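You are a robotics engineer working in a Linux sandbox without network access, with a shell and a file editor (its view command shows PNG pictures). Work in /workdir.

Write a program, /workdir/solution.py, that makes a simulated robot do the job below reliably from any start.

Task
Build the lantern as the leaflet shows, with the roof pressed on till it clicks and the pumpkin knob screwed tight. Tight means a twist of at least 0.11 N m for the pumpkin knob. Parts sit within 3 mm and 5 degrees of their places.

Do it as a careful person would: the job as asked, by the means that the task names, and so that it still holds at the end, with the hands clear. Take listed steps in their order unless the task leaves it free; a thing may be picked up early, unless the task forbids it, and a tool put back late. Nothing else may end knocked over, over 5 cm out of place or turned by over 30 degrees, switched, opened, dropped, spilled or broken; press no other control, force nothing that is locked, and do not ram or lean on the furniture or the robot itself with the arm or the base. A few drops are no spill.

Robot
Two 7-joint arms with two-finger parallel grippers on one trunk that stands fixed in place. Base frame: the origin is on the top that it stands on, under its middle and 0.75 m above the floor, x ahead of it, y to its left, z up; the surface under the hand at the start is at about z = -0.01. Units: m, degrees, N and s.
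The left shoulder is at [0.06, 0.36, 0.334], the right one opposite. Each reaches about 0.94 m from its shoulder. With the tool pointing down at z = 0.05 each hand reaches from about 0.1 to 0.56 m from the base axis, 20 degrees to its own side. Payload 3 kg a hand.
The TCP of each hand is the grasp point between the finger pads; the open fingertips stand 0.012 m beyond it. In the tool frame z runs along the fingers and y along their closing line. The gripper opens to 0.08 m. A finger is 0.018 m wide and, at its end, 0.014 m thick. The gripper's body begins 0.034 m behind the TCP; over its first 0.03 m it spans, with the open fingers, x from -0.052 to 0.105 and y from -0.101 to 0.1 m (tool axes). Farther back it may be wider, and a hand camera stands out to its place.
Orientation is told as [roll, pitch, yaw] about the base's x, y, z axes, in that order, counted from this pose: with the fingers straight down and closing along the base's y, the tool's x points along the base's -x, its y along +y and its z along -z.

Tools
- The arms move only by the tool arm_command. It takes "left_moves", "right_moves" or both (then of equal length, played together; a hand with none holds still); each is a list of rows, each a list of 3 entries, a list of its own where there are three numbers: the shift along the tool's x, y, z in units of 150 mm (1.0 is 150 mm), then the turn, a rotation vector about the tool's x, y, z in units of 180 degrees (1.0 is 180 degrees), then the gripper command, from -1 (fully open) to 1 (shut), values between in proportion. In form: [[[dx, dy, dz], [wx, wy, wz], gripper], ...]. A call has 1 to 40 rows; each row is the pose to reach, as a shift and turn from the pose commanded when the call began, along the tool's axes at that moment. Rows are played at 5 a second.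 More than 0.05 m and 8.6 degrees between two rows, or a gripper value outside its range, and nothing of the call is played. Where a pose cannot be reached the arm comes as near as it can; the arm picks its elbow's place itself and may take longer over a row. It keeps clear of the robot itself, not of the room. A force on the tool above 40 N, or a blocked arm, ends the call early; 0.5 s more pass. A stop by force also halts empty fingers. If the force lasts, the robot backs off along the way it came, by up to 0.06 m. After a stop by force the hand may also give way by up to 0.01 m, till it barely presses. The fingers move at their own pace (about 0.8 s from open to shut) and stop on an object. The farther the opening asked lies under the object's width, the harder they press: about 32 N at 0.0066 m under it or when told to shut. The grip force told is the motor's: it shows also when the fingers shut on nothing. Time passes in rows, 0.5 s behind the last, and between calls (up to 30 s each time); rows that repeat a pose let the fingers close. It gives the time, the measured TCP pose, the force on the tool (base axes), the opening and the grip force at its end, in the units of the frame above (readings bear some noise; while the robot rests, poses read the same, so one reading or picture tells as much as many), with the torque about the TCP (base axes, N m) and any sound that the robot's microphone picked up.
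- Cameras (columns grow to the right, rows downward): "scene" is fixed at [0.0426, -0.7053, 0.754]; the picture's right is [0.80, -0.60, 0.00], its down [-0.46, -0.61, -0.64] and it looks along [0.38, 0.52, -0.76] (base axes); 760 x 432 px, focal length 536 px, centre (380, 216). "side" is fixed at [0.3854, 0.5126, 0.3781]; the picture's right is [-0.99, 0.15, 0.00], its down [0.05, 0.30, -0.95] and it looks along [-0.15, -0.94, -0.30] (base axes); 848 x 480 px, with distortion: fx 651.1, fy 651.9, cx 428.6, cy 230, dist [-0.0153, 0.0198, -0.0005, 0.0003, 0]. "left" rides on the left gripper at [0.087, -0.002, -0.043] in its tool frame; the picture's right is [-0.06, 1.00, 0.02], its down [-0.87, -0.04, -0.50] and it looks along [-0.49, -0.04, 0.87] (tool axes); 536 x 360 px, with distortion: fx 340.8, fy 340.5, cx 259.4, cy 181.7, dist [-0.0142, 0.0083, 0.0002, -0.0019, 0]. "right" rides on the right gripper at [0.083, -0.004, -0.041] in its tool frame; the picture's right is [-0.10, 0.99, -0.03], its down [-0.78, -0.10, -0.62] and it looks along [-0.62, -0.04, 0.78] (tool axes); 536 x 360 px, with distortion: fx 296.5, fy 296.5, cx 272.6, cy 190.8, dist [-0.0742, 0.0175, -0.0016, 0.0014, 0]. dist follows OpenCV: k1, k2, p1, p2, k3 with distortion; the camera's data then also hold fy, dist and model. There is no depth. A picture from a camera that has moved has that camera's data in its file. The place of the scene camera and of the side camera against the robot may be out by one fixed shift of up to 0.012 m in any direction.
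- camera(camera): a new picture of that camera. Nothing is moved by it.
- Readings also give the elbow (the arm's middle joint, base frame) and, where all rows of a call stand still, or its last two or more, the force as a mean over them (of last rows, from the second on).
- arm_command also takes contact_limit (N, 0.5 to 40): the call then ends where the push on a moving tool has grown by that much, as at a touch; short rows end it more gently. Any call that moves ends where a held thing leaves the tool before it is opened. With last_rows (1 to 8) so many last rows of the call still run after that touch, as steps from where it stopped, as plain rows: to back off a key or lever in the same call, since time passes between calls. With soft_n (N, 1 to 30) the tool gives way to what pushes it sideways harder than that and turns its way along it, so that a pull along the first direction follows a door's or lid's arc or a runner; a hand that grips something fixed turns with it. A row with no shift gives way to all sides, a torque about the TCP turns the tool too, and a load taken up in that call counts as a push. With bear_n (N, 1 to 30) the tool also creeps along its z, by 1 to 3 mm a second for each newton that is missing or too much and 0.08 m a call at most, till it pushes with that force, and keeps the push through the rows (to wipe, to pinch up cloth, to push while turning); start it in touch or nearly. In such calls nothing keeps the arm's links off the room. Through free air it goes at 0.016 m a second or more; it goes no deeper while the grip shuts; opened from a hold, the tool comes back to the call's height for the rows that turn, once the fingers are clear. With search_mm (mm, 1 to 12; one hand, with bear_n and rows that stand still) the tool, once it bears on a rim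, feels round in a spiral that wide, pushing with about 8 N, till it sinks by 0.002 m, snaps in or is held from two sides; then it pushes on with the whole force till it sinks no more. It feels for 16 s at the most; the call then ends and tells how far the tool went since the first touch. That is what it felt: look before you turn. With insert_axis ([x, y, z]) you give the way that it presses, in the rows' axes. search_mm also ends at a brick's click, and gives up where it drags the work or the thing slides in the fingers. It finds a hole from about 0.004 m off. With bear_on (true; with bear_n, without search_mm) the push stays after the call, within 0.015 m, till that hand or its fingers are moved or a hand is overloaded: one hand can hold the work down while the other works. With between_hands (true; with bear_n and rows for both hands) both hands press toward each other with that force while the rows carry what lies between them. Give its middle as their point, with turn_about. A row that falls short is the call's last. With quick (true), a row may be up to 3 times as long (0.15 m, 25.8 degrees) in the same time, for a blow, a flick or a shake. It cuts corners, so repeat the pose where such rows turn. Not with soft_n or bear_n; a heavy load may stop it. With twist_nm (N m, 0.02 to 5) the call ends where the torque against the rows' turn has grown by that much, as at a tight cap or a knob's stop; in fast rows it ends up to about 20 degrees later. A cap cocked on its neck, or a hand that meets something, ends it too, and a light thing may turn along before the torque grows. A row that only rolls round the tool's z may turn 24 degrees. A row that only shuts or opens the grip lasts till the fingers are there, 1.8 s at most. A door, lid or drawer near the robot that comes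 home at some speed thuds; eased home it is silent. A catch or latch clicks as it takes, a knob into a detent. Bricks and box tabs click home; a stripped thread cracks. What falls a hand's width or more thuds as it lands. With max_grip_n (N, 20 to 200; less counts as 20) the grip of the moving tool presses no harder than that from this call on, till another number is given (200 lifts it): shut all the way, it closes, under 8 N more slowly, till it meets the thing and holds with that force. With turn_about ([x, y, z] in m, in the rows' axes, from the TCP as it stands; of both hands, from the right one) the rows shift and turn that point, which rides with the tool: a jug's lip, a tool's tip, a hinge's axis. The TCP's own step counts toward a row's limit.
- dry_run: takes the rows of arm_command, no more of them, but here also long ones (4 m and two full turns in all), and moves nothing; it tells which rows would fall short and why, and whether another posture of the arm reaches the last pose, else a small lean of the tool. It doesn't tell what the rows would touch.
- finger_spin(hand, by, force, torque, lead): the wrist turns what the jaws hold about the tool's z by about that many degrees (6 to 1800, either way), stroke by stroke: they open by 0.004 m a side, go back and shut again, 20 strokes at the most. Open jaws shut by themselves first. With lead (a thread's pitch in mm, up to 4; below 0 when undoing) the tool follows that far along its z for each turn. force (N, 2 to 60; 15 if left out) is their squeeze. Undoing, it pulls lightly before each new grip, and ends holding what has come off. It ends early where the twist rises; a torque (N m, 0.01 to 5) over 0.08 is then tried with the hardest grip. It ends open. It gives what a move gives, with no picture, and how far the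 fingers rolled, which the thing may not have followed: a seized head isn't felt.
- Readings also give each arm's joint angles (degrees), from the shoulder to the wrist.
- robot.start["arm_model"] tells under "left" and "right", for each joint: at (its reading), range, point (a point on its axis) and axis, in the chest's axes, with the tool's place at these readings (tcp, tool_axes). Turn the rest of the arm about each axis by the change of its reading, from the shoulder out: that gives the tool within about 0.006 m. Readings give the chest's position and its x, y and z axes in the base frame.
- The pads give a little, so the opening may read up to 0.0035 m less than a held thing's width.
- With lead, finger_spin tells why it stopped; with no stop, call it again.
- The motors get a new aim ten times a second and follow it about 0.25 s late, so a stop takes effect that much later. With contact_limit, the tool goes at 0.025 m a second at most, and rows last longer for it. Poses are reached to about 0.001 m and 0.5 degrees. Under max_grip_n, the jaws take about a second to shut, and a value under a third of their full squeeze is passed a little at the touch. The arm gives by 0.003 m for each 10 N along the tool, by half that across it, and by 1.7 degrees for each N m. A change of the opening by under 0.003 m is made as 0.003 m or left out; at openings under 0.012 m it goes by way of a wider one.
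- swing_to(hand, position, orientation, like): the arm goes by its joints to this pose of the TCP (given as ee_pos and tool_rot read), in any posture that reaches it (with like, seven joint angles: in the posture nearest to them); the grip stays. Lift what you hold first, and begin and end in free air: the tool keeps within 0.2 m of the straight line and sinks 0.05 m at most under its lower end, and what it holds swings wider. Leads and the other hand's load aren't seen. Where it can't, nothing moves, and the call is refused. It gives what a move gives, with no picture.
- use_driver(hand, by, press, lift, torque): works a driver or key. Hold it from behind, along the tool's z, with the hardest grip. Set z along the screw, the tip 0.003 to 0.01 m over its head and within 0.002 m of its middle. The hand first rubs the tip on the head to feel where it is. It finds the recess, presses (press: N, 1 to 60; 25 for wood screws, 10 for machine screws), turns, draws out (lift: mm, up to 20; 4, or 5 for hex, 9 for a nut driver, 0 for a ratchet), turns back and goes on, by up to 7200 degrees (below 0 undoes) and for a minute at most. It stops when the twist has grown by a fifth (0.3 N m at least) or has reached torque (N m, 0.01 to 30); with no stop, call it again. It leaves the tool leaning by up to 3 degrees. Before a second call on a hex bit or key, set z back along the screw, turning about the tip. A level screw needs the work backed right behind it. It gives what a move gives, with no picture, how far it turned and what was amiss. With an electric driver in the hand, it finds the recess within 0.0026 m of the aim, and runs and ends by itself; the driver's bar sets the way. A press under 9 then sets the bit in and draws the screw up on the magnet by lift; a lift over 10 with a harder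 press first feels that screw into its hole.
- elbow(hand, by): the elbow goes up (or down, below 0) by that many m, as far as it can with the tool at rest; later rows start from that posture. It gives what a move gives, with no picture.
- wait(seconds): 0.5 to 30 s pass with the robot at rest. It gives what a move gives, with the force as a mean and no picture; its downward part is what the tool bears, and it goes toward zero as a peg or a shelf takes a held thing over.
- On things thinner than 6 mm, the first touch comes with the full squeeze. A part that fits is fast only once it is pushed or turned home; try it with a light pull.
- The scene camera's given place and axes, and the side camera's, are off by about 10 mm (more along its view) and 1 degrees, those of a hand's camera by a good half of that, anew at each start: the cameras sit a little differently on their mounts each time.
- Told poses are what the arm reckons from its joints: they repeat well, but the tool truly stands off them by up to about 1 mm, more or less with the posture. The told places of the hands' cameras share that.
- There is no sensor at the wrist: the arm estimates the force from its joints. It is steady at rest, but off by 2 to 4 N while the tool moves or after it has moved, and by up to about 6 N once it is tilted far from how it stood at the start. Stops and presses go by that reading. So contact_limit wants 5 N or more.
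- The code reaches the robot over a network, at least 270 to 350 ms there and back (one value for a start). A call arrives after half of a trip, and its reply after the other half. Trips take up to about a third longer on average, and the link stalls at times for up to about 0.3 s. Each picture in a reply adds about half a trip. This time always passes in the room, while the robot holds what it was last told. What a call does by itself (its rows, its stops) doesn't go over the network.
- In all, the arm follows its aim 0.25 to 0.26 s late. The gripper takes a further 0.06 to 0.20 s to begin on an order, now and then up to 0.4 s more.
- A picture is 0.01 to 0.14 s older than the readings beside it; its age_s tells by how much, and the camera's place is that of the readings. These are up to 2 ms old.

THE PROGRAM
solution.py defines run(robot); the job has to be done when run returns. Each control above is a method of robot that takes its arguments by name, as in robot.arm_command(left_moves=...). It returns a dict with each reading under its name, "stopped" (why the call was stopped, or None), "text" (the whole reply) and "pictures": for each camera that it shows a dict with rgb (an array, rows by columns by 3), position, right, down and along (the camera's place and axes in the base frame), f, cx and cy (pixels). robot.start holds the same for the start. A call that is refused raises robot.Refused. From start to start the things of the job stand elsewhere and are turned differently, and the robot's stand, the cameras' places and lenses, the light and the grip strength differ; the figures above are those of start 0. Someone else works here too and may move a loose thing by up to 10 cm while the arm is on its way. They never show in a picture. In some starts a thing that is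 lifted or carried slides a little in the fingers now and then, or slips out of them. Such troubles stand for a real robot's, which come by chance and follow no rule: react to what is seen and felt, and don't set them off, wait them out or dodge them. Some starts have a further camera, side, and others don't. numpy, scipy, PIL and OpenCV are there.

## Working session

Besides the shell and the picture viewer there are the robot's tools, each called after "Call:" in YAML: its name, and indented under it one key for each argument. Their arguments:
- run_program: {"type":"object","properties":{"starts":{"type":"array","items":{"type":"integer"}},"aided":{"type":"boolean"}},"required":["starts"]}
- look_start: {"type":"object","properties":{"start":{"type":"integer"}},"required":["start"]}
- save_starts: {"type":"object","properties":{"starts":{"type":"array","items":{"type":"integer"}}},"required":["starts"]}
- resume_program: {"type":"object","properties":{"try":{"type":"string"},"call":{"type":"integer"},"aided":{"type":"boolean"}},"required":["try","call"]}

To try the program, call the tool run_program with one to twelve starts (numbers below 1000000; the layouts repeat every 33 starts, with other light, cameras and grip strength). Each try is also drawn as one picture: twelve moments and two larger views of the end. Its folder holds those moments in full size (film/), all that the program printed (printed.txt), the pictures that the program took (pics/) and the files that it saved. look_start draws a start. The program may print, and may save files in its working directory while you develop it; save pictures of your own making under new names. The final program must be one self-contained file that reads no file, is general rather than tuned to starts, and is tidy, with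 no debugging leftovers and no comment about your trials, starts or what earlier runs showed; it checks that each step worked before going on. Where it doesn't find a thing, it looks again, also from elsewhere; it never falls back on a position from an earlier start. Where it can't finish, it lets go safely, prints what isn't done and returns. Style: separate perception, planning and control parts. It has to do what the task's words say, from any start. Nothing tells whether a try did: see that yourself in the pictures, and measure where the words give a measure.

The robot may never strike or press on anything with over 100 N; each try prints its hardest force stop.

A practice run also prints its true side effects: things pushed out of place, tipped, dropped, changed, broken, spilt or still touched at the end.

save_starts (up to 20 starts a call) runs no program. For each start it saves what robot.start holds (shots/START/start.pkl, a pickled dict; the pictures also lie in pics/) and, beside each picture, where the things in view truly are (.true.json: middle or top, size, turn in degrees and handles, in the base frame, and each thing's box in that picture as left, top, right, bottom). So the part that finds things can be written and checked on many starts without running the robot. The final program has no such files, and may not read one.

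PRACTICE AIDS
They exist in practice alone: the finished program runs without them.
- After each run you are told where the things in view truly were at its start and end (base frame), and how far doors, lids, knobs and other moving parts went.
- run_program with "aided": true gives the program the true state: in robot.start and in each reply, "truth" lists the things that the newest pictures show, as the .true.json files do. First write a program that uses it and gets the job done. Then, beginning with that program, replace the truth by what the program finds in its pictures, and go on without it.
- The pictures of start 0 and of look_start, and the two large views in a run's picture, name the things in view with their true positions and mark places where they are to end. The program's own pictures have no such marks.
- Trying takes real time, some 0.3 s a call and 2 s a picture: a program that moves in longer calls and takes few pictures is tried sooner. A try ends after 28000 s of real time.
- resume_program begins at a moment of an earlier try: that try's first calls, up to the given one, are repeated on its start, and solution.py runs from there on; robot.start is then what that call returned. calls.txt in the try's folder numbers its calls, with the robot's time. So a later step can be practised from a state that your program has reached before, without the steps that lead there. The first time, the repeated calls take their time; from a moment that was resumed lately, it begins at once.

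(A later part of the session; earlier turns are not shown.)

```bash
cd /workdir && cat src/40_rig.py src/42_mover.py
```

```text
# ======================================================================================
# CONTROL
# ======================================================================================

class Setback(Exception):
    """A step did not work out; another attempt may."""


class Rig:
    """The robot's calls, in poses and metres."""

    def __init__(self, robot):
        self.robot, self.reading = robot, robot.start
        self.arms = {hand: Arm(hand, robot.start) for hand in HANDS}
        self.aim = {hand: self.tool(hand) for hand in HANDS}
        self.opening = {hand: self.width(hand) for hand in HANDS}

    def tool(self, hand):
        return tool_pose(self.reading, hand)

    def joints(self, hand):
        return self.arms[hand].from_reading(self.reading[hand + "_joint angles"])

    def width(self, hand):
        return self.reading[hand + "_gripper_width"]

    def force(self, hand):
        return np.array(self.reading[hand + "_contact_force"])

    def twist(self, hand):
        return self.reading[hand + "_torque"][2]

    def balls(self):
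        return np.vstack([TRUNK] + [rows for hand, arm in self.arms.items()
                                   for rows in (arm.foot, arm.balls(self.joints(hand), arm.gripper(self.width(hand))))])

    def rest(self, seconds=0.5):
        self.reading = self.robot.wait(seconds=seconds)

    def picture(self, hand):
        return self.robot.camera(camera=hand)["pictures"][hand]

    def _rows(self, hand, poses, step, hold):
        here, axes = self.aim[hand], self.aim[hand][:3, :3]
        rows, last, grip = [], np.zeros(6), float(np.clip(1 - self.opening[hand] / 0.04, -1, 1))
        for target in poses:
            move = np.append((target[:3, 3] - here[:3, 3]) @ axes, rot_log(axes.T @ target[:3, :3]))
            count = max(np.linalg.norm((move - last)[:3]) / step, np.linalg.norm((move - last)[3:]) / (8 * DEG))
            rows += list(np.linspace(last, move, int(count) + 2)[1:])
            last = move
        return {hand + "_moves": [[(row[:3] / 0.15).tolist(), (row[3:] / np.pi).tolist(), grip]
                                  for row in rows + [last] * hold]}

    def _call(self, control, **arguments):
        try:
            return control(**arguments)
        except self.robot.Refused as refusal:
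            raise Setback(f"the robot refused: {refusal}") from None

    def can_go(self, hand, *poses):
        reply = self._call(self.robot.dry_run, **self._rows(hand, poses, 0.02, 0))
        return not any("fall short" in key for key in reply)

    def go(self, hand, *poses, step=0.012, hold=1, **options):
        """Moves the tool in straight lines through the poses. Returns why it stopped early, if it did."""
        self.reading = self._call(self.robot.arm_command, **self._rows(hand, poses, step, hold), **options)
        stopped = self.reading["stopped"] or next((key for key in self.reading if "out of reach" in key), None)
        self.aim[hand] = self.tool(hand) if stopped else poses[-1]
        return stopped

    def grip(self, hand, opening):
        self.opening[hand] = opening
        self.go(hand, self.aim[hand])

    def swing(self, hand, stops):
        """Moves the joints straight through the postures. Returns the posture that it could not pass, if any."""
        arm, path = self.arms[hand], [self.joints(hand)]
        for stop in stops:
            path += list(np.linspace(path[-1], stop, int(abs(stop - path[-1])[:6].max() / (70 * DEG)) + 2)[1:])
        for last, q in zip(path, path[1:]):
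            tool = arm.tool(q)
            angles = Rotation.from_matrix(tool[:3, :3] @ TOOL_DOWN).as_euler("xyz", degrees=True)
            try:
                self.reading = self.robot.swing_to(hand=hand, position=tool[:3, 3].tolist(),
                                                   orientation=angles.tolist(), like=arm.to_reading(q).tolist())
            except self.robot.Refused:
                return (last + q) / 2
            self.aim[hand] = self.tool(hand)
            if self.reading["stopped"]:
                raise Setback(f"a swing fell short: {self.reading['stopped']}")
            if gap(self.tool(hand), tool)[0] > 0.01 or abs(self.joints(hand) - q)[[1, 3, 5]].max() > 12 * DEG:
                return (last + q) / 2
            self.aim[hand] = tool
        return None


class Mover:
    """Brings the arms from posture to posture, clear of the things and of each other."""

    def __init__(self, rig, scene, planner):
        self.rig, self.scene, self.planner = rig, scene, planner
        self.rng = np.random.default_rng(0)

    def note(self, hand):
        self.scene.stand(hand, self.rig.joints(hand), self.rig.tool(hand))

    def space(self, hand):
        for side in filter(self.scene.held, HANDS):
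            self.note(side)
        return self.planner.space(hand, self.rig.width(hand), self.rig.joints(other(hand)))

    def draw_back(self, hand):
        """Takes the hand up or back in a straight line, if that gives it more room."""
        rig, space, here = self.rig, self.space(hand), self.rig.aim[hand]
        slanted = turn(2, np.arange(8) * np.pi / 4) @ unit(np.array([1.0, 0, 1]))
        ways, lengths = np.vstack([UP, unit(UP - here[:3, 2]), -here[:3, 2], slanted]), np.arange(13) * 0.01
        tools = shifted(here, ways[:, None] * lengths[:, None]).reshape(-1, 4, 4)
        q, reached = space.arm.follow(np.tile(rig.joints(hand), (len(tools), 1)), tools)
        room = space.swing_room(q).reshape(len(ways), -1)
        fine = (reached & (space.arm.margin(q) > DEG) & (q[:, 3] < -30 * DEG)).reshape(room.shape)
        fine = np.cumprod(fine & (room > min(room[0, 0] - 0.004, 0.01)), axis=1) > 0
        merit = np.minimum(room, 0.03) - 0.02 * lengths
        merit[-len(slanted):] -= 0.008
        best = np.where(fine, merit, -1).argmax()
        if best % len(lengths):
            rig.go(hand, tools[best], hold=0)

    def _swing(self, hand, goal):
        rig, avoided = self.rig, []
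        while abs(goal - rig.joints(hand)).max() > DEG:
            self.draw_back(hand)
            route = self.space(hand).route(rig.joints(hand), goal, self.rng, avoided) if len(avoided) < 3 else None
            if route is None:
                return False
            avoided.append(rig.swing(hand, route))
            if avoided[-1] is None:
                break
        return True

    def park(self, hand, other_postures):
        """Rests the arm where it leaves room for these postures of the other."""
        parks = self.planner.resting_postures(hand, self.rig.joints(hand), other_postures)
        return any(self._swing(hand, q) for q in parks[self.space(hand).swing_room(parks) > 0.015][:3])

    def travel(self, hand, postures):
        """Swings to the first of the postures, with the other arm clear of them all."""
        rig, neighbour = self.rig, other(hand)
        for attempt in range(3):
            if attempt == 2:
                self.park(hand, np.vstack([rig.joints(neighbour), self.planner.parks[neighbour]]))
            if attempt:
                clear = self.park(neighbour, np.vstack([postures, rig.joints(hand)]))
            else:
                clear = self.planner.room_between(hand, postures, rig.joints(neighbour)[None])[0] > 0.06
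            if clear and self._swing(hand, postures[0]):
                return
        raise Setback(f"the {hand} arm finds no way")

    def visit(self, hand, postures):
        """Swings to the first of the postures to which there is a way, while the other arm stays."""
        return any(self._swing(hand, q) for q in postures)


class Watcher:
    """Points the hands' cameras at things and passes the pictures on to the scene."""

    def __init__(self, mover):
        self.mover, self.rig, self.scene, self.planner = mover, mover.rig, mover.scene, mover.planner

    def views(self, *hands):
        rig, views = self.rig, []
        rig.rest()
        for hand in hands:
            picture, bracket = rig.picture(hand), rig.arms[hand].bracket
            stance = self.scene.stand(hand, rig.joints(hand), camera_pose(picture) @ inverse(bracket))
            views.append(View(picture, hand, stance, bracket, rig.balls()))
        return views

    def look(self, hands, *names):
        """Measures the parts afresh. Returns those that are not where they should be."""
        views = self.views(*hands)
        self.scene.age()
        return self.scene.update(views, names)

    def sweep(self):
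        """Pictures of the whole table from above."""
        views = []
        for hand, order in (("right", 1), ("left", -1)):
            if not self.scene.held(hand):
                costs, postures = self.planner.space(hand, 0.08).reach(survey_poses(self.rig.arms[hand])[::order, None])
                for track in postures[np.isfinite(costs)]:
                    self.mover.travel(hand, track)
                    views += self.views(hand)
        return views

    def survey(self):
        """Finds all parts and maps what else stands on the table."""
        scene, views = self.scene, self.sweep()
        missing = [name for name in CUES if name not in scene.belief.poses and not scene.search(views, name)]
        scene.update(views, [])
        bodies = np.vstack([TRUNK] + [arm.foot for arm in self.rig.arms.values()])
        scene.clutter = map_clutter(scene.belief, views, bodies, self.mover.rng)
        scene.age()
        if missing:
            raise Setback("not found: " + ", ".join(missing))

    def aim(self, hand, targets, distance, wish, other_postures=()):
        """Brings the hand's camera to where it sees the targets; the other arm stays. Tells whether it could."""
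        others = np.array([*other_postures, self.rig.joints(other(hand))])
        return self.mover.visit(hand, self.planner.viewpoints(hand, self.rig.joints(hand), others, targets, distance, wish))

    def relocate(self, name):
        """Finds a thing again that has moved: from above its last place, from the sides, then everywhere."""
        scene, rig, views, used = self.scene, self.rig, [], [-UP]
        last = scene.belief.place(name)[:3, 3]
        targets = last + turn(2, np.arange(4) * np.pi / 2) @ (0.05, 0, 0.05)
        hands = sorted((hand for hand in HANDS if not scene.held(hand)),
                       key=lambda hand: np.linalg.norm(rig.tool(hand)[:3, 3] - last))
        for hand in (hands[0], hands[0], hands[-1], hands[-1]):
            self.mover.park(other(hand), rig.joints(hand)[None])
            if self.aim(hand, targets, 0.36, lambda out: 6 * (1 - out[:, 2]) + 6 * ramp((out @ np.transpose(used)).max(1), 0.8, 1)):
                views += self.views(hand)
                used.append(unit(scene.belief.camera(views[-1])[:3, 3] - last))
                if len(views) > 1 and scene.search(views, name):
                    return
        if not scene.search(views + self.sweep(), name):
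            raise Setback(f"the {name} is not to be found")
```

```bash
cd /workdir && cat src/44_builder.py src/28_scene.py
```

```text
def rim_of(name):
    """Points round the part's foot, in its frame."""
    half = SHAPES[name].high
    return np.array([(half[0], 0, 0), (-half[0], 0, 0), (0, half[1], 0), (0, -half[1], 0)])


def nearest_alike(name, place, now):
    """Of the poses in which the part looks as it does in the place, the one nearest to its present pose."""
    spin = yaw_of(inverse(place) @ now)
    return place @ pose(rot=turn(2, spin - wrap(spin, 2 * np.pi / SYMMETRY[name]) * (SYMMETRY[name] < 24)))


class Builder:
    """The steps of the job."""

    RUN_UP = nudge(spread(6, 6, 0, 1.5, 1.5, 2))
    POISE, PROBE = 0.0025, 0.004

    def __init__(self, robot):
        self.rig, self.scene = Rig(robot), Scene()
        self.planner = Planner(self.rig.arms, self.scene)
        self.mover = Mover(self.rig, self.scene, self.planner)
        self.watcher = Watcher(self.mover)
        self.done = []

    def holding(self, hand, name):
        width = HANDLING[name].width
        return max(width - 0.005, 0.5 * width) < self.rig.width(hand) < width + 0.003

    def check_grip(self, hand, name):
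        if not self.holding(hand, name):
            self.mover.note(hand)
            DEBUG("slip", name, self)
            self.scene.leave(name, *self.scene.taken_from)
            self.scene.unsettle(name)
            raise Setback(f"the {name} slipped out of the fingers")

    def confirm(self, hands, *names):
        """Looks at the parts; a thing that has moved is found again, and the step starts afresh."""
        for name in self.watcher.look(hands, *names):
            if self.scene.belief.parents[name] != "grip":
                self.watcher.relocate(self.scene.base_of(name))
            raise Setback(f"the {name} was not where it had been")

    def seize(self, move):
        """Closes the fingers on a part, after two looks at it on the way in."""
        rig, scene, hand, name = self.rig, self.scene, move.hand, move.name
        rig.grip(hand, HANDLING[name].opening)
        planned = standing(scene.belief.place(name)) @ move.grasp
        self.mover.travel(hand, move.postures)
        for distance in (NEAR, 0):
            self.confirm([hand], name)
            tool = standing(scene.belief.place(name)) @ move.grasp
            if gap(tool, planned)[0] > 0.008:
                raise Setback(f"the {name} has shifted")
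            around = pose((scene.belief.place(name) @ move.grasp)[:3, 3], tool[:3, :3])
            if distance and not rig.can_go(hand, backed(tool, distance), tool, shifted(tool, HOP * UP)):
                self.planner.refused[hand].append(planned)
                raise Setback(f"the {hand} hand cannot get at the {name} that way")
            if rig.go(hand, backed(around, distance), step=0.005, contact_limit=10):
                rig.go(hand, backed(tool, APPROACH))
                self.planner.refused[hand].append(planned)
                raise Setback(f"the {hand} hand was stopped on its way to the {name}")
        if name in PANES:
            rig.go(hand, tool, step=0.003)
        rig.grip(hand, 0)
        if not self.holding(hand, name):
            rig.grip(hand, HANDLING[name].opening)
            rig.go(hand, backed(tool, APPROACH))
            raise Setback(f"the fingers missed the {name}")

    def pick(self, move):
        self.seize(move)
        self.scene.take(move.hand, move.name, move.grasp)
        raised = shifted(self.rig.aim[move.hand], HOP * UP)
        self.rig.go(move.hand, raised, backed(raised, APPROACH - HOP), step=0.008)
        self.check_grip(move.hand, move.name)

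    def let_go(self, hand, name):
        self.rig.grip(hand, HANDLING[name].width + 0.013)
        raised = shifted(self.rig.aim[hand], HOP * UP)
        self.rig.go(hand, raised, backed(raised, 0.045))

    def drag(self, move):
        """Slides the frame or the holder over the table by a part that stands in it."""
        belief = self.scene.belief
        carrier, shift = self.scene.base_of(move.name), (move.place - standing(belief.place(move.name)))[:3, 3]
        self.seize(move)
        start = self.rig.tool(move.hand)
        self.rig.go(move.hand, shifted(self.rig.aim[move.hand], shift), step=0.003, contact_limit=22)
        moved = (self.rig.tool(move.hand) - start)[:3, 3] * (1, 1, 0)
        self.scene.belief.poses[carrier] = shifted(self.scene.belief.poses[carrier], moved)
        for part in self.scene.belief.children(carrier):
            self.scene.unsettle(part)
        self.let_go(move.hand, move.name)
        self.confirm([move.hand], move.name)

    def put_aside(self, hand, name, spot):
        """Stands the held part on a free spot of the table."""
        move = self.planner.set_down(hand, name, spot, False)
        if move is None:
            raise Setback(f"the {name} cannot be set down")
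        self.mover.travel(hand, move.postures)
        self.check_grip(hand, name)
        self.scene.unsettle(name)
        self.confirm([hand], name)
        tool = pose((*spot[:2, 3], self.scene.level()), move.place[:3, :3]) @ self.scene.grasp(name)
        self.rig.go(hand, shifted(tool, 0.02 * UP), shifted(tool, -0.5 * MM * UP), step=0.005, contact_limit=10)
        self.scene.leave(name, "table", pose((*spot[:2, 3], 0), move.place[:3, :3]))
        self.let_go(hand, name)
        self.confirm([hand], name)

    def watch_joint(self, move):
        """Brings the other hand's camera to where it sees the part meet its seat from a second side."""
        mouth = shifted(move.place, (HANDLING[move.name].entry + self.POISE) * UP)
        tool, arm = mouth @ move.grasp, self.rig.arms[move.hand]
        own_side = unit(tool[:3, 0] * (1, 1, 0))
        poised = arm.follow(move.postures[-1:], tool[None])[0]
        rise = {"candle": 0.5, "roof": 0.25, "knob": 0.25}.get(move.name, 0.45)
        targets = apply(mouth, rim_of(move.name) * (0.5 if move.name == "roof" else 1))

        def wish(outward):
            return 4 * ramp(abs(outward @ own_side), 0.45, 1) + 5 * ramp(abs(outward[:, 2] - rise), 0.1, 0.6)

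        postures = self.planner.viewpoints(other(move.hand), self.rig.joints(other(move.hand)),
                                           np.vstack([self.rig.joints(move.hand), move.postures, poised]), targets, 0.19, wish)
        return HANDS if self.mover.visit(other(move.hand), postures) else [move.hand]

    def misfit(self, name, height):
        """The motion that would take the held part to that height over its seat, and how far its rim is off sideways."""
        now = self.scene.belief.place(name)
        goal = nearest_alike(name, shifted(self.scene.seat(name), height * UP), now)
        off = apply(goal, rim_of(name)) - apply(now, rim_of(name))
        return goal @ inverse(now), off

    def line_up(self, hand, name, eyes):
        """Poises the part just over its seat. Each try runs up the same way, so that the joints' friction repeats."""
        rig, height = self.rig, HANDLING[name].entry + self.POISE
        for attempt in range(7):
            motion, off = self.misfit(name, height + (0.004 if attempt == 0 else 0))
            DEBUG("misfit", name, off)
            if attempt > 1 and np.linalg.norm(off[:, :2], axis=1).max() < (0.16 + 0.03 * attempt) * MM and abs(off[:, 2]).max() < MM:
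                return
            tool = motion @ rig.aim[hand]
            rig.go(hand, shifted(tool @ self.RUN_UP, 0.016 * UP), shifted(tool, 0.008 * UP), tool, step=0.005, hold=2)
            self.check_grip(hand, name)
            self.scene.unsettle(name, 0.1)
            self.confirm(eyes, name, SEATS[name][0])

    def enter(self, hand, name, eyes):
        """Lowers the part until it is a few millimetres into its seat."""
        rig, entry = self.rig, HANDLING[name].entry
        for _ in range(6):
            self.line_up(hand, name, eyes)
            poised = rig.aim[hand]
            rig.go(hand, shifted(poised, self.misfit(name, entry - self.PROBE)[1][:, 2].mean() * UP), step=0.002, hold=2)
            self.check_grip(hand, name)
            self.scene.unsettle(name, 0.5)
            self.confirm(eyes, name, SEATS[name][0])
            DEBUG("depth", name, self.misfit(name, entry)[1])
            if self.misfit(name, entry)[1][:, 2].min() > 1.5 * MM:
                return
            rig.go(hand, shifted(poised, 0.004 * UP), step=0.004)
            self.scene.unsettle(name, 0.5)
            self.scene.unsettle(SEATS[name][0], 0.3)
            self.confirm(eyes, name, SEATS[name][0])
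        raise Setback(f"the {name} does not go into its seat")

    def lower(self, hand, name):
        drop = self.misfit(name, 0.7 * MM)[1][:, 2].mean()
        self.rig.go(hand, shifted(self.rig.aim[hand], drop * UP), step=0.004, contact_limit=14)

    def press(self, hand, name):
        """Presses the roof on until it clicks."""
        rig = self.rig
        seated = shifted(rig.aim[hand], self.misfit(name, 0)[1][:, 2].mean() * UP)
        for depth in np.arange(0.002, 0.016, 0.002):
            rig.go(hand, shifted(seated, -depth * UP), step=0.002, hold=2)
            if rig.reading.get("heard"):
                rig.go(hand, shifted(rig.aim[hand], 0.005 * UP), step=0.003)
                return
        rig.go(hand, seated)
        raise Setback("the roof did not click")

    def screw(self, hand, name, eyes):
        """Turns the knob on, stroke by stroke, until it resists."""
        rig, scene = self.rig, self.scene
        axis = pose(scene.belief.place(name)[:3, 3])

        def rolled(tool, angle):
            return axis @ pose(rot=turn(2, -angle)) @ inverse(axis) @ tool

        rig.go(hand, rolled(rig.aim[hand], 60 * DEG))
        middle = rolled(rig.aim[hand], -60 * DEG)
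        for stroke in range(26):
            rig.grip(hand, 0.04)
            rig.go(hand, rolled(middle, -60 * DEG))
            free = rig.twist(hand)
            rig.grip(hand, 0)
            middle = shifted(middle, -UP * MM / 3)
            rig.go(hand, shifted(rolled(middle, 60 * DEG), -UP * MM * (stroke < 3)), hold=3)
            if stroke % 3 == 2:
                scene.unsettle(name)
                self.watcher.look(eyes)
                DEBUG("depth", name, self.misfit(name, 0)[1])
            print("stroke", stroke, rig.twist(hand) - free)
            if stroke > 19:
                return

    def fit_held(self, hand, name):
        scene = self.scene
        move = self.planner.set_down(hand, name, scene.seat(name), True)
        if move is None:
            raise Setback(f"the {name} cannot be brought to its seat")
        self.mover.travel(hand, move.postures)
        eyes = self.watch_joint(move)
        self.check_grip(hand, name)
        scene.unsettle(name)
        scene.unsettle(SEATS[name][0], 0.2)
        self.confirm(eyes, name, SEATS[name][0])
        self.enter(hand, name, eyes)
        if name == "roof":
            self.press(hand, name)
        elif name == "knob":
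            self.screw(hand, name, eyes)
        else:
            self.lower(hand, name)
        carrier, local = SEATS[name]
        scene.leave(name, carrier, local)
        self.let_go(hand, name)
        self.confirm(eyes, name)
        DEBUG("seated", name, self.misfit(name, 0)[1])
        if abs(self.misfit(name, 0)[1]).max() > 0.0025:
            raise Setback(f"the {name} is not seated")
        self.done.append(name)

    def advance(self, name):
        """Does the next thing that brings the part nearer to its seat."""
        scene, planner = self.scene, self.planner
        hand = next(filter(scene.held, HANDS), None)
        if hand:
            return self.fit_held(hand, name)
        shove = planner.shove(name)
        if shove:
            return self.drag(shove)
        move = planner.transfer(name, standing(scene.belief.place(name)), scene.seat(name))
        relay = planner.relay(name) if price(move) > 4 and name not in PANES else None
        DEBUG("plan", name, move, relay)
        if price(relay) + 1 < price(move):
            self.pick(relay)
            return self.put_aside(relay.hand, name, relay.place)
        if move is None:
            raise Setback(f"neither hand can get the {name} to its seat")
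        return self.pick(move)

    def build(self):
        for hand in HANDS:
            tool = self.rig.aim[hand]
            self.rig.go(hand, shifted(tool, max(0.42 - tool[2, 3], 0) * UP), step=0.03)
        self.watcher.survey()
        for name in SEATS:
            setbacks = 0
            while name not in self.done:
                DEBUG("step", name, self)
                try:
                    self.advance(name)
                except Setback as setback:
                    print("Setback:", setback)
                    setbacks += 1
                    if setbacks > 5 or "to be found" in str(setback):
                        return


def run(robot):
    builder = Builder(robot)
    builder.build()
    print("Done:", builder.done)
class Scene:
    """What is known about the table: where the parts are and what else stands there."""

    STANCE = spread(0.5, 0.5, 0.5, 0.08, 0.08, 0.08)
    SLIP = spread(2, 0.1, 2, 0.2, 3, 0.2)
    SEATED = spread(0.5, 0.5, 3, 0.7, 0.7, 0.5)

    def __init__(self):
        self.belief, self.stances, self.serial = Belief(), {}, itertools.count()
        self.clutter, self.homes, self.taken_from = np.zeros((0, 3)), {}, None
        self.belief.put("table", None, pose((0, 0, -0.005)), spread(0, 0, 8))
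        for hand in HANDS:
            self.belief.put(hand, None, pose(), spread(4, 4, 5, 0.5, 0.5, 0.5))

    def level(self):
        return self.belief.place("table")[2, 3]

    def seat(self, name):
        return self.belief.place(SEATS[name][0]) @ SEATS[name][1]

    def base_of(self, name):
        """The thing on the table that carries the part, or the part itself."""
        return self.belief.chain(name)[1]

    def held(self, hand):
        """The part in this hand, if any."""
        holds = hand in self.stances and self.belief.parents.get("grip") == self.stances[hand][0]
        return self.belief.children("grip")[0] if holds else None

    def grasp(self, name):
        """The tool's pose in the frame of the part that it holds."""
        return inverse(self.belief.poses["grip"] @ self.belief.poses[name])

    def stand(self, hand, q, told):
        """Notes a hand's posture. The error of its told pose changes as far as the posture does."""
        belief, node = self.belief, next(self.serial)
        if hand in self.stances:
            old, old_q, old_told = self.stances[hand]
            share = np.exp(-np.linalg.norm(q - old_q) / (200 * DEG) - 0.01)
            error = inverse(old_told) @ belief.poses[old]
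            kept = nudge(share * np.append(error[:3, 3], rot_log(error[:3, :3])))
            belief.put(node, None, told @ kept, self.STANCE * np.sqrt(1 - share ** 2))
            belief.inherit(node, old, share)
            belief.parents = {child: node if parent == old else parent for child, parent in belief.parents.items()}
        else:
            belief.put(node, None, told, self.STANCE)
        self.stances[hand] = node, q, told
        return node

    def take(self, hand, name, grasp):
        self.taken_from = self.belief.parents[name], self.belief.poses[name]
        self.belief.put("grip", self.stances[hand][0], pose(), self.SLIP)
        self.belief.put(name, "grip", inverse(grasp), spread(0.2, 0.2, 0.2, yaw=5 * (name == "roof")))

    def leave(self, name, parent, local):
        """Notes that the held part now stands on the table or in another part."""
        self.belief.put(name, parent, local, on_table(name) if parent == "table" else self.SEATED)
        self.belief.drop("grip")

    def unsettle(self, name, scale=1.0):
        """Allows for the part to have slipped in the fingers or to have been nudged."""
        parent = self.belief.parents[name]
        if parent == "grip":
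            self.belief.loosen("grip", scale * self.SLIP)
            self.belief.loosen(name, scale * spread(0, 0, 0, yaw=4 * (name == "roof")))
        else:
            self.belief.loosen(self.base_of(name), scale * 0.3 * on_table(self.base_of(name)))
            if parent != "table":
                self.belief.loosen(name, min(scale, 1) * (IN_HOLDER if parent == "holder" else self.SEATED))

    def update(self, views, names):
        """Takes in the views. Returns those of the named parts that they do not confirm."""
        trials = []
        for scale, reaches in ((0, (12, 8, 5, 3, 2, 2)), (3, (30, 22, 15, 10, 6, 3, 2, 2))):
            for name in names:
                self.unsettle(name, scale)
            belief, tally = fit(self.belief, views, self.belief.parts(), reaches)
            DEBUG("update", views, belief, tally, names)
            shares = [support(tally[name]) for name in names]
            trials.append((sum(shares) - 0.03 * scale, self.belief.copy(), reaches, belief, tally))
            if min(shares, default=1) > CONFIRMED:
                break
        _, prior, reaches, self.belief, tally = max(trials, key=lambda trial: trial[0])
        confirmed = [part for part, counts in tally.items() if support(counts) > STILL_THERE]
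        if any(counts[:, 1].sum() > 20 for part, counts in tally.items() if part not in confirmed):
            self.belief = fit(prior, views, confirmed, reaches)[0]
        return [name for name in names if name not in confirmed]

    def age(self):
        """Lets old measurements fade, so that an error in them does not last."""
        belief, current = self.belief, [stance[0] for stance in self.stances.values()]
        for node in [node for node in belief.poses if isinstance(node, int) and node not in current]:
            belief.drop(node)
        for part in belief.children("table"):
            belief.loosen(part, 0.015 * on_table(part))
        for pane in belief.children("holder"):
            belief.loosen(pane, 0.25 * IN_HOLDER)

    def search(self, views, name):
        """Looks for a part anywhere on the table."""
        belief = find(self.belief, views, name)
        if belief:
            self.belief, self.homes[name] = belief, belief.place(name)[:3, 3]
        return belief is not None

    def obstacles(self, without=()):
        """Points on everything, but for the given nodes and what they carry."""
        belief = self.belief
        return np.vstack([self.clutter] + [apply(belief.place(part), SHAPES[part].skin) for part in belief.parts()
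                                           if not set(belief.chain(part)) & set(without)])
```

```bash
cd /workdir && cat src/20_view.py src/22_belief.py src/24_search.py
```

```text
# ======================================================================================
# PERCEPTION
# ======================================================================================

# colour: (hue, hue tolerance, least saturation, most saturation)
HUES = {ORANGE: (19, 13, 0.62, 2), YELLOW: (47, 13, 0.55, 2), GREEN: (100, 32, 0.38, 2),
        PURPLE: (275, 32, 0.33, 2), CREAM: (50, 30, 0.095, 0.33), GOLD: (42, 22, 0.45, 2),
        WOOD: (27, 15, 0.33, 0.85), VIVID: (0, 360, 0.33, 2)}
GAMMA = 2.2


def likeness(colour, rgb):
    """How much each value, balanced on the table top, looks like the colour: from 0 to 1."""
    hsv = cv2.cvtColor(np.asarray(rgb, np.float32).reshape(1, -1, 3), cv2.COLOR_RGB2HSV)
    hue, saturation, value = np.moveaxis(hsv.reshape(rgb.shape), -1, 0)
    if colour == BLACK:
        return ramp(value, 0.9, 0.45) * ramp(saturation * value, 0.2, 0.1)
    if colour == STEEL:
        return ramp(value, 0.35, 0.9) * ramp(saturation, 0.35, 0.2)
    middle, tolerance, least, most = HUES[colour]
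    return (ramp(abs(wrap(hue - middle, 360)), 1.25 * tolerance, 0.75 * tolerance)
            * ramp(saturation, 0.7 * least, 1.2 * least)
            * ramp(saturation, 1.15 * most, 0.9 * most) * ramp(value, 0.1, 0.22))


def likenesses(colours, rgb):
    """The same with one colour for each row."""
    like = np.zeros(rgb.shape[:-1])
    for colour in np.unique(colours):
        like[colours == colour] = likeness(colour, rgb[colours == colour])
    return like


def sample(image, pixels, how=cv2.INTER_LINEAR):
    """The image's values at an array of (column, row) pairs."""
    flat = np.asarray(pixels, np.float32).reshape(-1, 2)
    grid = np.pad(flat, ((0, -len(flat) % 256 or 256), (0, 0))).reshape(-1, 256, 2)
    values = cv2.remap(image, grid, None, how, borderMode=cv2.BORDER_REPLICATE)
    return values.reshape((-1,) + image.shape[2:])[:len(flat)].reshape(pixels.shape[:-1] + image.shape[2:])


class View:
    """A picture of a hand's camera, undistorted and balanced so that the table top is (1, 1, 1)."""

    COARSE = 4

    def __init__(self, picture, hand, stance, bracket, robot_balls):
        told = camera_pose(picture)
        self.hand, self.stance, self.bracket = hand, stance, bracket
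        self.lens = np.array([[picture["f"], 0, picture["cx"] - 0.5],
                              [0, picture.get("fy", picture["f"]), picture["cy"] - 0.5], [0, 0, 1]])
        self.height, self.width = picture["rgb"].shape[:2]
        maps = cv2.initUndistortRectifyMap(self.lens, np.asarray(picture.get("dist", np.zeros(5)), float),
                                           None, self.lens, (self.width, self.height), cv2.CV_32FC1)
        raw = cv2.remap(np.asarray(picture["rgb"], np.uint8), *maps, cv2.INTER_CUBIC,
                        borderMode=cv2.BORDER_REPLICATE)
        pixels = self.grid(self.COARSE)
        self.robot_depth = ball_depth(robot_balls, told[:3, 3], unit(self.rays(told, pixels))).astype(np.float32)
        white = self._table_colour(sample(cv2.blur(raw, (3, 3)), pixels).astype(np.float32),
                                   self.on_level(told, pixels, 0.0))
        self.light = cv2.GaussianBlur((raw / white) ** GAMMA, (0, 0), 0.6)

    def _table_colour(self, colours, spots):
        top = colours.max(-1)
        grey = (np.ptp(colours, axis=-1) < 0.3 * top) & (top > 0.55 * np.percentile(top, 80))
        table = (grey & np.isinf(self.robot_depth)
                 & (abs(spots[..., 0] - 0.22) < 0.2) & (abs(spots[..., 1]) < 0.9))
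        chosen = next(m for m in (table, grey, top >= 0) if m.sum() > 300)
        return np.median(colours[chosen], axis=0).clip(10)

    def grid(self, step):
        return np.stack(np.meshgrid(np.arange(0, self.width, step), np.arange(0, self.height, step)), -1)

    def colours(self, pixels):
        return sample(self.light, pixels) ** (1 / GAMMA)

    def project(self, camera, points):
        """Pixels of the points, and whether they lie in the picture with no robot in the way."""
        local = (points - camera[:3, 3]) @ camera[:3, :3]
        pixels = local[..., :2] / np.maximum(local[..., 2:], 0.01) * np.diag(self.lens)[:2] + self.lens[:2, 2]
        free = sample(self.robot_depth, pixels / self.COARSE, cv2.INTER_NEAREST) > np.linalg.norm(local, axis=-1)
        return pixels, (free & (local[..., 2] > 0.02) & (pixels > 3).all(-1)
                        & (pixels < (self.width - 4, self.height - 4)).all(-1))

    def rays(self, camera, pixels):
        plane = (pixels - self.lens[:2, 2]) / np.diag(self.lens)[:2]
        return plane @ camera[:3, :2].T + camera[:3, 2]

    def on_level(self, camera, pixels, z):
        rays = self.rays(camera, pixels)
        return camera[:3, 3] + rays * (z - camera[2, 3]) / np.minimum(rays[..., 2:], -0.01)

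    def borders(self, pixels, normals, colours, reach):
        """Looks along each normal for the border of the colour inside: (offset, confidence)."""
        steps = np.arange(-reach - 3, reach + 3.1, 0.5)
        line = pixels[:, None] + steps[:, None] * normals[:, None]
        across = (normals[:, ::-1] * (1.2, -1.2))[:, None]
        profile = sample(self.light, np.stack([line - across, line, line + across])).mean(0)
        like = likenesses(colours, profile ** (1 / GAMMA))
        profile[colours == ORANGE] *= (0.3, 1, 1.5)  # on orange, red changes as much with the shading
        slope = np.linalg.norm(profile[:, 6:-4] - profile[:, 4:-6], axis=2)
        before, here, after = slope[:, :-2], slope[:, 1:-1], slope[:, 2:]
        faint = 0.01 + 0.1 * np.linalg.norm(profile[:, 6:-6], axis=2)
        contrast = np.maximum(like[:, 1:-11], like[:, 3:-9]) - np.minimum(like[:, 9:-3], like[:, 11:-1])
        strength = ramp(contrast, 0.05, 0.5) * here / (here + faint) * ((here >= before) & (here > after))
        best = (strength * np.exp(-0.7 * (steps[6:-6] / reach) ** 2)).argmax(1)
        before, here, after, strength = (x[np.arange(len(best)), best] for x in (before, here, after, strength))
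        fine = 0.25 * (after - before) / np.maximum(2 * here - before - after, 1e-6)
        return steps[6:-6][best] + fine.clip(-0.5, 0.5), strength


def spread(x, y, z, roll=0.0, pitch=0.0, yaw=0.0):
    """The doubt about a pose in its own axes, from millimetres and degrees."""
    return np.array([x * MM, y * MM, z * MM, roll * DEG, pitch * DEG, yaw * DEG])


class Belief:
    """Uncertain poses, each given in its parent's frame, with their joint covariance.

    Its nodes are the table, the parts, each hand's camera mount (named as the hand)
    and the stances: where a tool truly stood when a picture was taken.
    """

    def __init__(self, poses=(), parents=(), cov=np.zeros((0, 0))):
        self.poses, self.parents, self.cov = dict(poses), dict(parents), cov.copy()

    def copy(self):
        return Belief(self.poses, self.parents, self.cov)

    def parts(self):
        return [node for node in self.poses if node in SHAPES]

    def rows(self, node):
        return 6 * list(self.poses).index(node) + np.arange(6)

    def put(self, node, parent, local, doubt):
        if node in self.poses:
            self.drop(node)
        self.poses[node], self.parents[node] = local, parent
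        self.cov = np.pad(self.cov, (0, 6))
        self.loosen(node, doubt)

    def drop(self, node):
        rows = self.rows(node)
        self.cov = np.delete(np.delete(self.cov, rows, 0), rows, 1)
        del self.poses[node], self.parents[node]

    def loosen(self, node, doubt):
        rows = self.rows(node)
        self.cov[rows, rows] += doubt ** 2

    def inherit(self, node, source, share):
        """Lets a share of the source's error be part of the node's error too."""
        self.cov[self.rows(node)] += share * self.cov[self.rows(source)]
        self.cov[:, self.rows(node)] += share * self.cov[:, self.rows(source)]

    def chain(self, node):
        return [] if node is None else self.chain(self.parents[node]) + [node]

    def children(self, node):
        return [part for part in self.parts() if self.parents[part] == node]

    def place(self, node):
        parent = self.parents[node]
        return self.poses[node] if parent is None else self.place(parent) @ self.poses[node]

    def camera(self, view):
        return self.poses[view.stance] @ view.bracket @ self.poses[view.hand]


def visible_outline(belief, view, name, spacing=4):
    """A part's colour borders as the view should show them, in the part's frame."""
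    shape, place, camera = SHAPES[name], belief.place(name), belief.camera(view)
    eye = apply(inverse(place), camera[:3, 3])
    pixel = np.linalg.norm(eye - shape.middle) / view.lens[0, 0]
    points, outward, colours = shape.outline(eye, spacing * pixel, 1.5 * pixel)
    shown = view.project(camera, apply(place, points))[1]
    for cover in belief.parts():
        if cover != name and shown.any():
            relative = inverse(belief.place(cover)) @ place
            beside = points[shown] + 1.5 * pixel * outward[shown]
            shown[shown] = ~(SHAPES[cover].hides(apply(relative, eye), apply(relative, points[shown]))
                             | SHAPES[cover].hides(apply(relative, eye), apply(relative, beside)))
    return points[shown], outward[shown], colours[shown]


def in_view(belief, view, name):
    shape = SHAPES[name]
    corners = np.array(list(itertools.product(*zip(shape.low, shape.middle, shape.high))))
    return view.project(belief.camera(view), apply(belief.place(name), corners))[1].mean()


def edge_terms(belief, view, name, outline, reach):
    """Misfit in pixels, confidence, and the misfit's slope along the state, for each border point."""
    place, camera = belief.place(name), belief.camera(view)
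    points, outward = apply(place, outline[0]), outline[1] @ place[:3, :3].T
    seen, normal = apply(inverse(camera), points), (outward @ camera[:3, :3])[:, :2]
    misfit, confidence = view.borders(view.project(camera, points)[0], unit(normal), outline[2], reach)
    slopes = np.zeros((len(points), len(belief.cov)))
    movers = [(node, belief.place(node), 1) for node in belief.chain(name)]
    for node, frame, sign in movers + [(view.stance, belief.poses[view.stance], -1), (view.hand, camera, -1)]:
        along = outward @ frame[:3, :3]
        slopes[:, belief.rows(node)] += sign * np.hstack([along, np.cross(apply(inverse(frame), points), along)])
    return misfit, confidence, slopes * (view.lens[0, 0] / seen[:, 2] / np.linalg.norm(normal, axis=1))[:, None]


def fit(prior, views, names, reaches=(8, 5, 3, 2, 2)):
    """Moves the belief until the parts' outlines lie on the edges in the views.

    Returns the new belief and, for each part, an array with a row for each view:
    the number of border points that were confirmed and the number that were looked for.
    """
    belief, size = prior.copy(), len(prior.cov)
    step = np.zeros(size)
    for count, reach in enumerate(reaches):
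        if count in (0, len(reaches) - 2):
            outlines = {(k, name): visible_outline(belief, view, name)
                        for k, view in enumerate(views) for name in names if in_view(belief, view, name)}
        stiffness, pull = np.zeros((size, size)), np.zeros(size)
        tally = {name: np.zeros((len(views), 2)) for name in names}
        for (k, name), outline in outlines.items():
            if len(outline[0]):
                misfit, confidence, slopes = edge_terms(belief, views[k], name, outline, reach)
                tally[name][k] = ((confidence > 0.15) & (abs(misfit) < 1.3)).sum(), len(misfit)
                weight = confidence / (1 + (4 * misfit / reach) ** 2)
                if belief.parents[name] == "table":
                    weight[outline[0][:, 2] < MM] *= 0.2  # the contact shadow blurs a part's foot
                weight /= 0.5 + weight.sum() / 80  # errors along one outline are not independent
                stiffness += slopes.T @ (slopes * weight[:, None])
                pull += slopes.T @ (weight * misfit)
        belief.cov = np.linalg.solve(np.eye(size) + prior.cov @ stiffness, prior.cov)
        step = belief.cov @ (pull + stiffness @ step)
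        belief.poses = {node: local @ nudge(move)
                        for (node, local), move in zip(prior.poses.items(), step.reshape(-1, 6))}
    belief.cov = (belief.cov + belief.cov.T) / 2
    return belief, tally


def support(counts):
    """The share of an outline that was confirmed; a handful of points counts for little."""
    confirmed, sought = np.reshape(counts, (-1, 2)).sum(0)
    return confirmed / (sought + 5)


# What gives a part away from afar: colours, the height at which they show, and their patch's size.
CUES = {"frame": ((GOLD, 0.02, 0.016), (BLACK, 0.014, 0.035)),
        "holder": tuple((colour, 0.055, 0.06) for colour in PANES.values()),
        "roof": ((BLACK, 0.015, 0.035),), "candle": ((CREAM, 0.035, 0.014),), "knob": ((ORANGE, 0.013, 0.011),)}
SYMMETRY = {"frame": 4, "roof": 4, "candle": 24, "knob": 24, "holder": 2, **dict.fromkeys(PANES, 2)}
IN_HOLDER = spread(1.5, 0.7, 0.7, 5, 0.3, 0.7)
CONFIRMED, STILL_THERE = 0.55, 0.42  # shares of an outline: to find a part, and to keep it


def on_table(name):
    return spread(6, 6, 0.2, yaw=6 * (SYMMETRY[name] < 24))


def table_grid(corners, cell, z):
    xs, ys = (np.arange(low, high, cell) for low, high in np.transpose(corners))
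    return np.stack(np.meshgrid(xs, ys, [z], indexing="ij"), -1)[:, :, 0]


def colour_at(belief, views, colour, points):
    """How much the points show the colour, as a mean over the views that see them."""
    total, count = np.zeros((2,) + points.shape[:-1])
    for view in views:
        pixels, shown = view.project(belief.camera(view), points)
        if shown.any():
            total[shown] += likeness(colour, view.colours(pixels[shown]))
            count += shown
    return total / np.maximum(count, min(2, len(views)))


def likely_spots(belief, views, name, count, cell=0.005):
    """The places on the table that have the most of the part's colours in a patch of its size."""
    grid = table_grid(TABLE, cell, belief.place("table")[2, 3])
    cue = 1.0
    for colour, height, size in CUES[name]:
        like = colour_at(belief, views, colour, grid + height * UP)
        patch, around = (ndimage.gaussian_filter(like, k * size / cell) for k in (1, 1.8))
        cue = cue * (patch - around).clip(0)
    peaks = (cue == ndimage.maximum_filter(cue, 9)) & (cue > 0.1 * cue.max())
    return grid[peaks][np.argsort(-cue[peaks])[:count]]


def nearest_views(belief, views, spot, count):
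    """The views that show the place best."""
    ring = spot + turn(2, np.arange(8) * np.pi / 4) @ (0.04, 0, 0.03)
    merit = np.array([view.project(belief.camera(view), ring)[1].mean() ** 2
                      / np.linalg.norm(belief.camera(view)[:3, 3] - spot) for view in views])
    return [views[k] for k in np.argsort(-merit)[:count] if merit[k] > 0]


def best_overlay(belief, views, shape, guesses):
    """The guessed pose, and shift of it, whose outline best divides the shape's colours from others."""
    span = 0.35 * shape.radius + 0.005
    shifts = table_grid([(-span, -span), (span, span)], span / 6.5, 0.0).reshape(-1, 3)
    scores = np.zeros((len(guesses), len(shifts)))
    for (k, guess), view in itertools.product(enumerate(guesses), views):
        camera = belief.camera(view)
        rim = span / 8
        points, outward, colours = shape.outline(apply(inverse(guess), camera[:3, 3]), shape.radius / 8, rim)
        sides = apply(guess, [points - rim * outward, points + rim * outward])
        pixels, shown = view.project(camera, np.swapaxes(sides, 0, 1)[:, :, None] + shifts)
        like = likenesses(colours, view.colours(pixels))
        scores[k] += ((like[:, 0] - like[:, 1]) * shown.all(1)).mean(0)
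    k, shift = np.unravel_index(scores.argmax(), scores.shape)
    return shifted(guesses[k], shifts[shift])


def fill_holder(belief, views, panes):
    """Puts each pane into the holder's slot that shows its colour."""
    upper_half = np.array(list(itertools.product(np.linspace(-0.04, 0.04, 7), (-0.003, 0.003), (0.06, 0.072))))
    spots = np.array([apply(belief.place("holder") @ slot, upper_half) for slot in HOLDER_SLOTS])
    match = np.array([colour_at(belief, views, PANES[pane], spots).mean(1) for pane in panes])
    for pane, slot in zip(panes, linear_sum_assignment(-match)[1]):
        belief.put(pane, "holder", HOLDER_SLOTS[slot], IN_HOLDER)


def group_of(belief, name):
    """The part with all that it carries: their names, and one shape for them."""
    if name not in belief.poses:
        return ([name, *PANES], FULL_HOLDER) if name == "holder" else ([name], SHAPES[name])
    group, back = [part for part in belief.parts() if name in belief.chain(part)], inverse(belief.place(name))
    return group, Shape(*(Solid(solid.colour, apply(back @ belief.place(part), solid.corners))
                          for part in group for solid in SHAPES[part].solids))


def find(prior, views, name):
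    """Searches the table for a part. Returns the belief with it, or None."""
    group, shape = group_of(prior, name)
    spots, yaws = likely_spots(prior, views, name, 10), np.arange(0, 2 * np.pi / SYMMETRY[name], 15 * DEG)
    if name in prior.poses and len(group) > 1:
        spots = prior.place(name)[:3, 3] + table_grid([(-0.1, -0.1), (0.11, 0.11)], 0.066, 0.0).reshape(-1, 3)
        yaws = yaw_of(prior.place(name)) + np.arange(-3, 4) * 15 * DEG
    taken, found = [prior.place(part)[:3, 3] for part in prior.children("table") if part != name], []
    for spot in spots:
        near = nearest_views(prior, views, spot, 5)
        if not near or any(np.linalg.norm(spot - place) < 0.03 for place in taken):
            continue
        guess = best_overlay(prior, near[:3], shape, pose(spot, turn(2, yaws)))
        belief = prior.copy()
        belief.put(name, "table", inverse(belief.place("table")) @ guess, on_table(name))
        if name == "holder" and name not in prior.poses:
            fill_holder(belief, near, list(PANES))
        elif name == "holder":
            for pane in belief.children(name):
                belief.loosen(pane, IN_HOLDER)
        belief, tally = fit(belief, near, group, (10, 7, 4, 2, 2))
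        if max(in_view(belief, view, name) for view in near) > 0.75:
            found.append((np.mean([support(counts) for counts in tally.values() if counts.any()] or [0]), belief))
    share, belief = max(found, key=lambda entry: entry[0], default=(0, None))
    DEBUG("find", name, [entry[0] for entry in found])
    return belief if share > CONFIRMED else None
```

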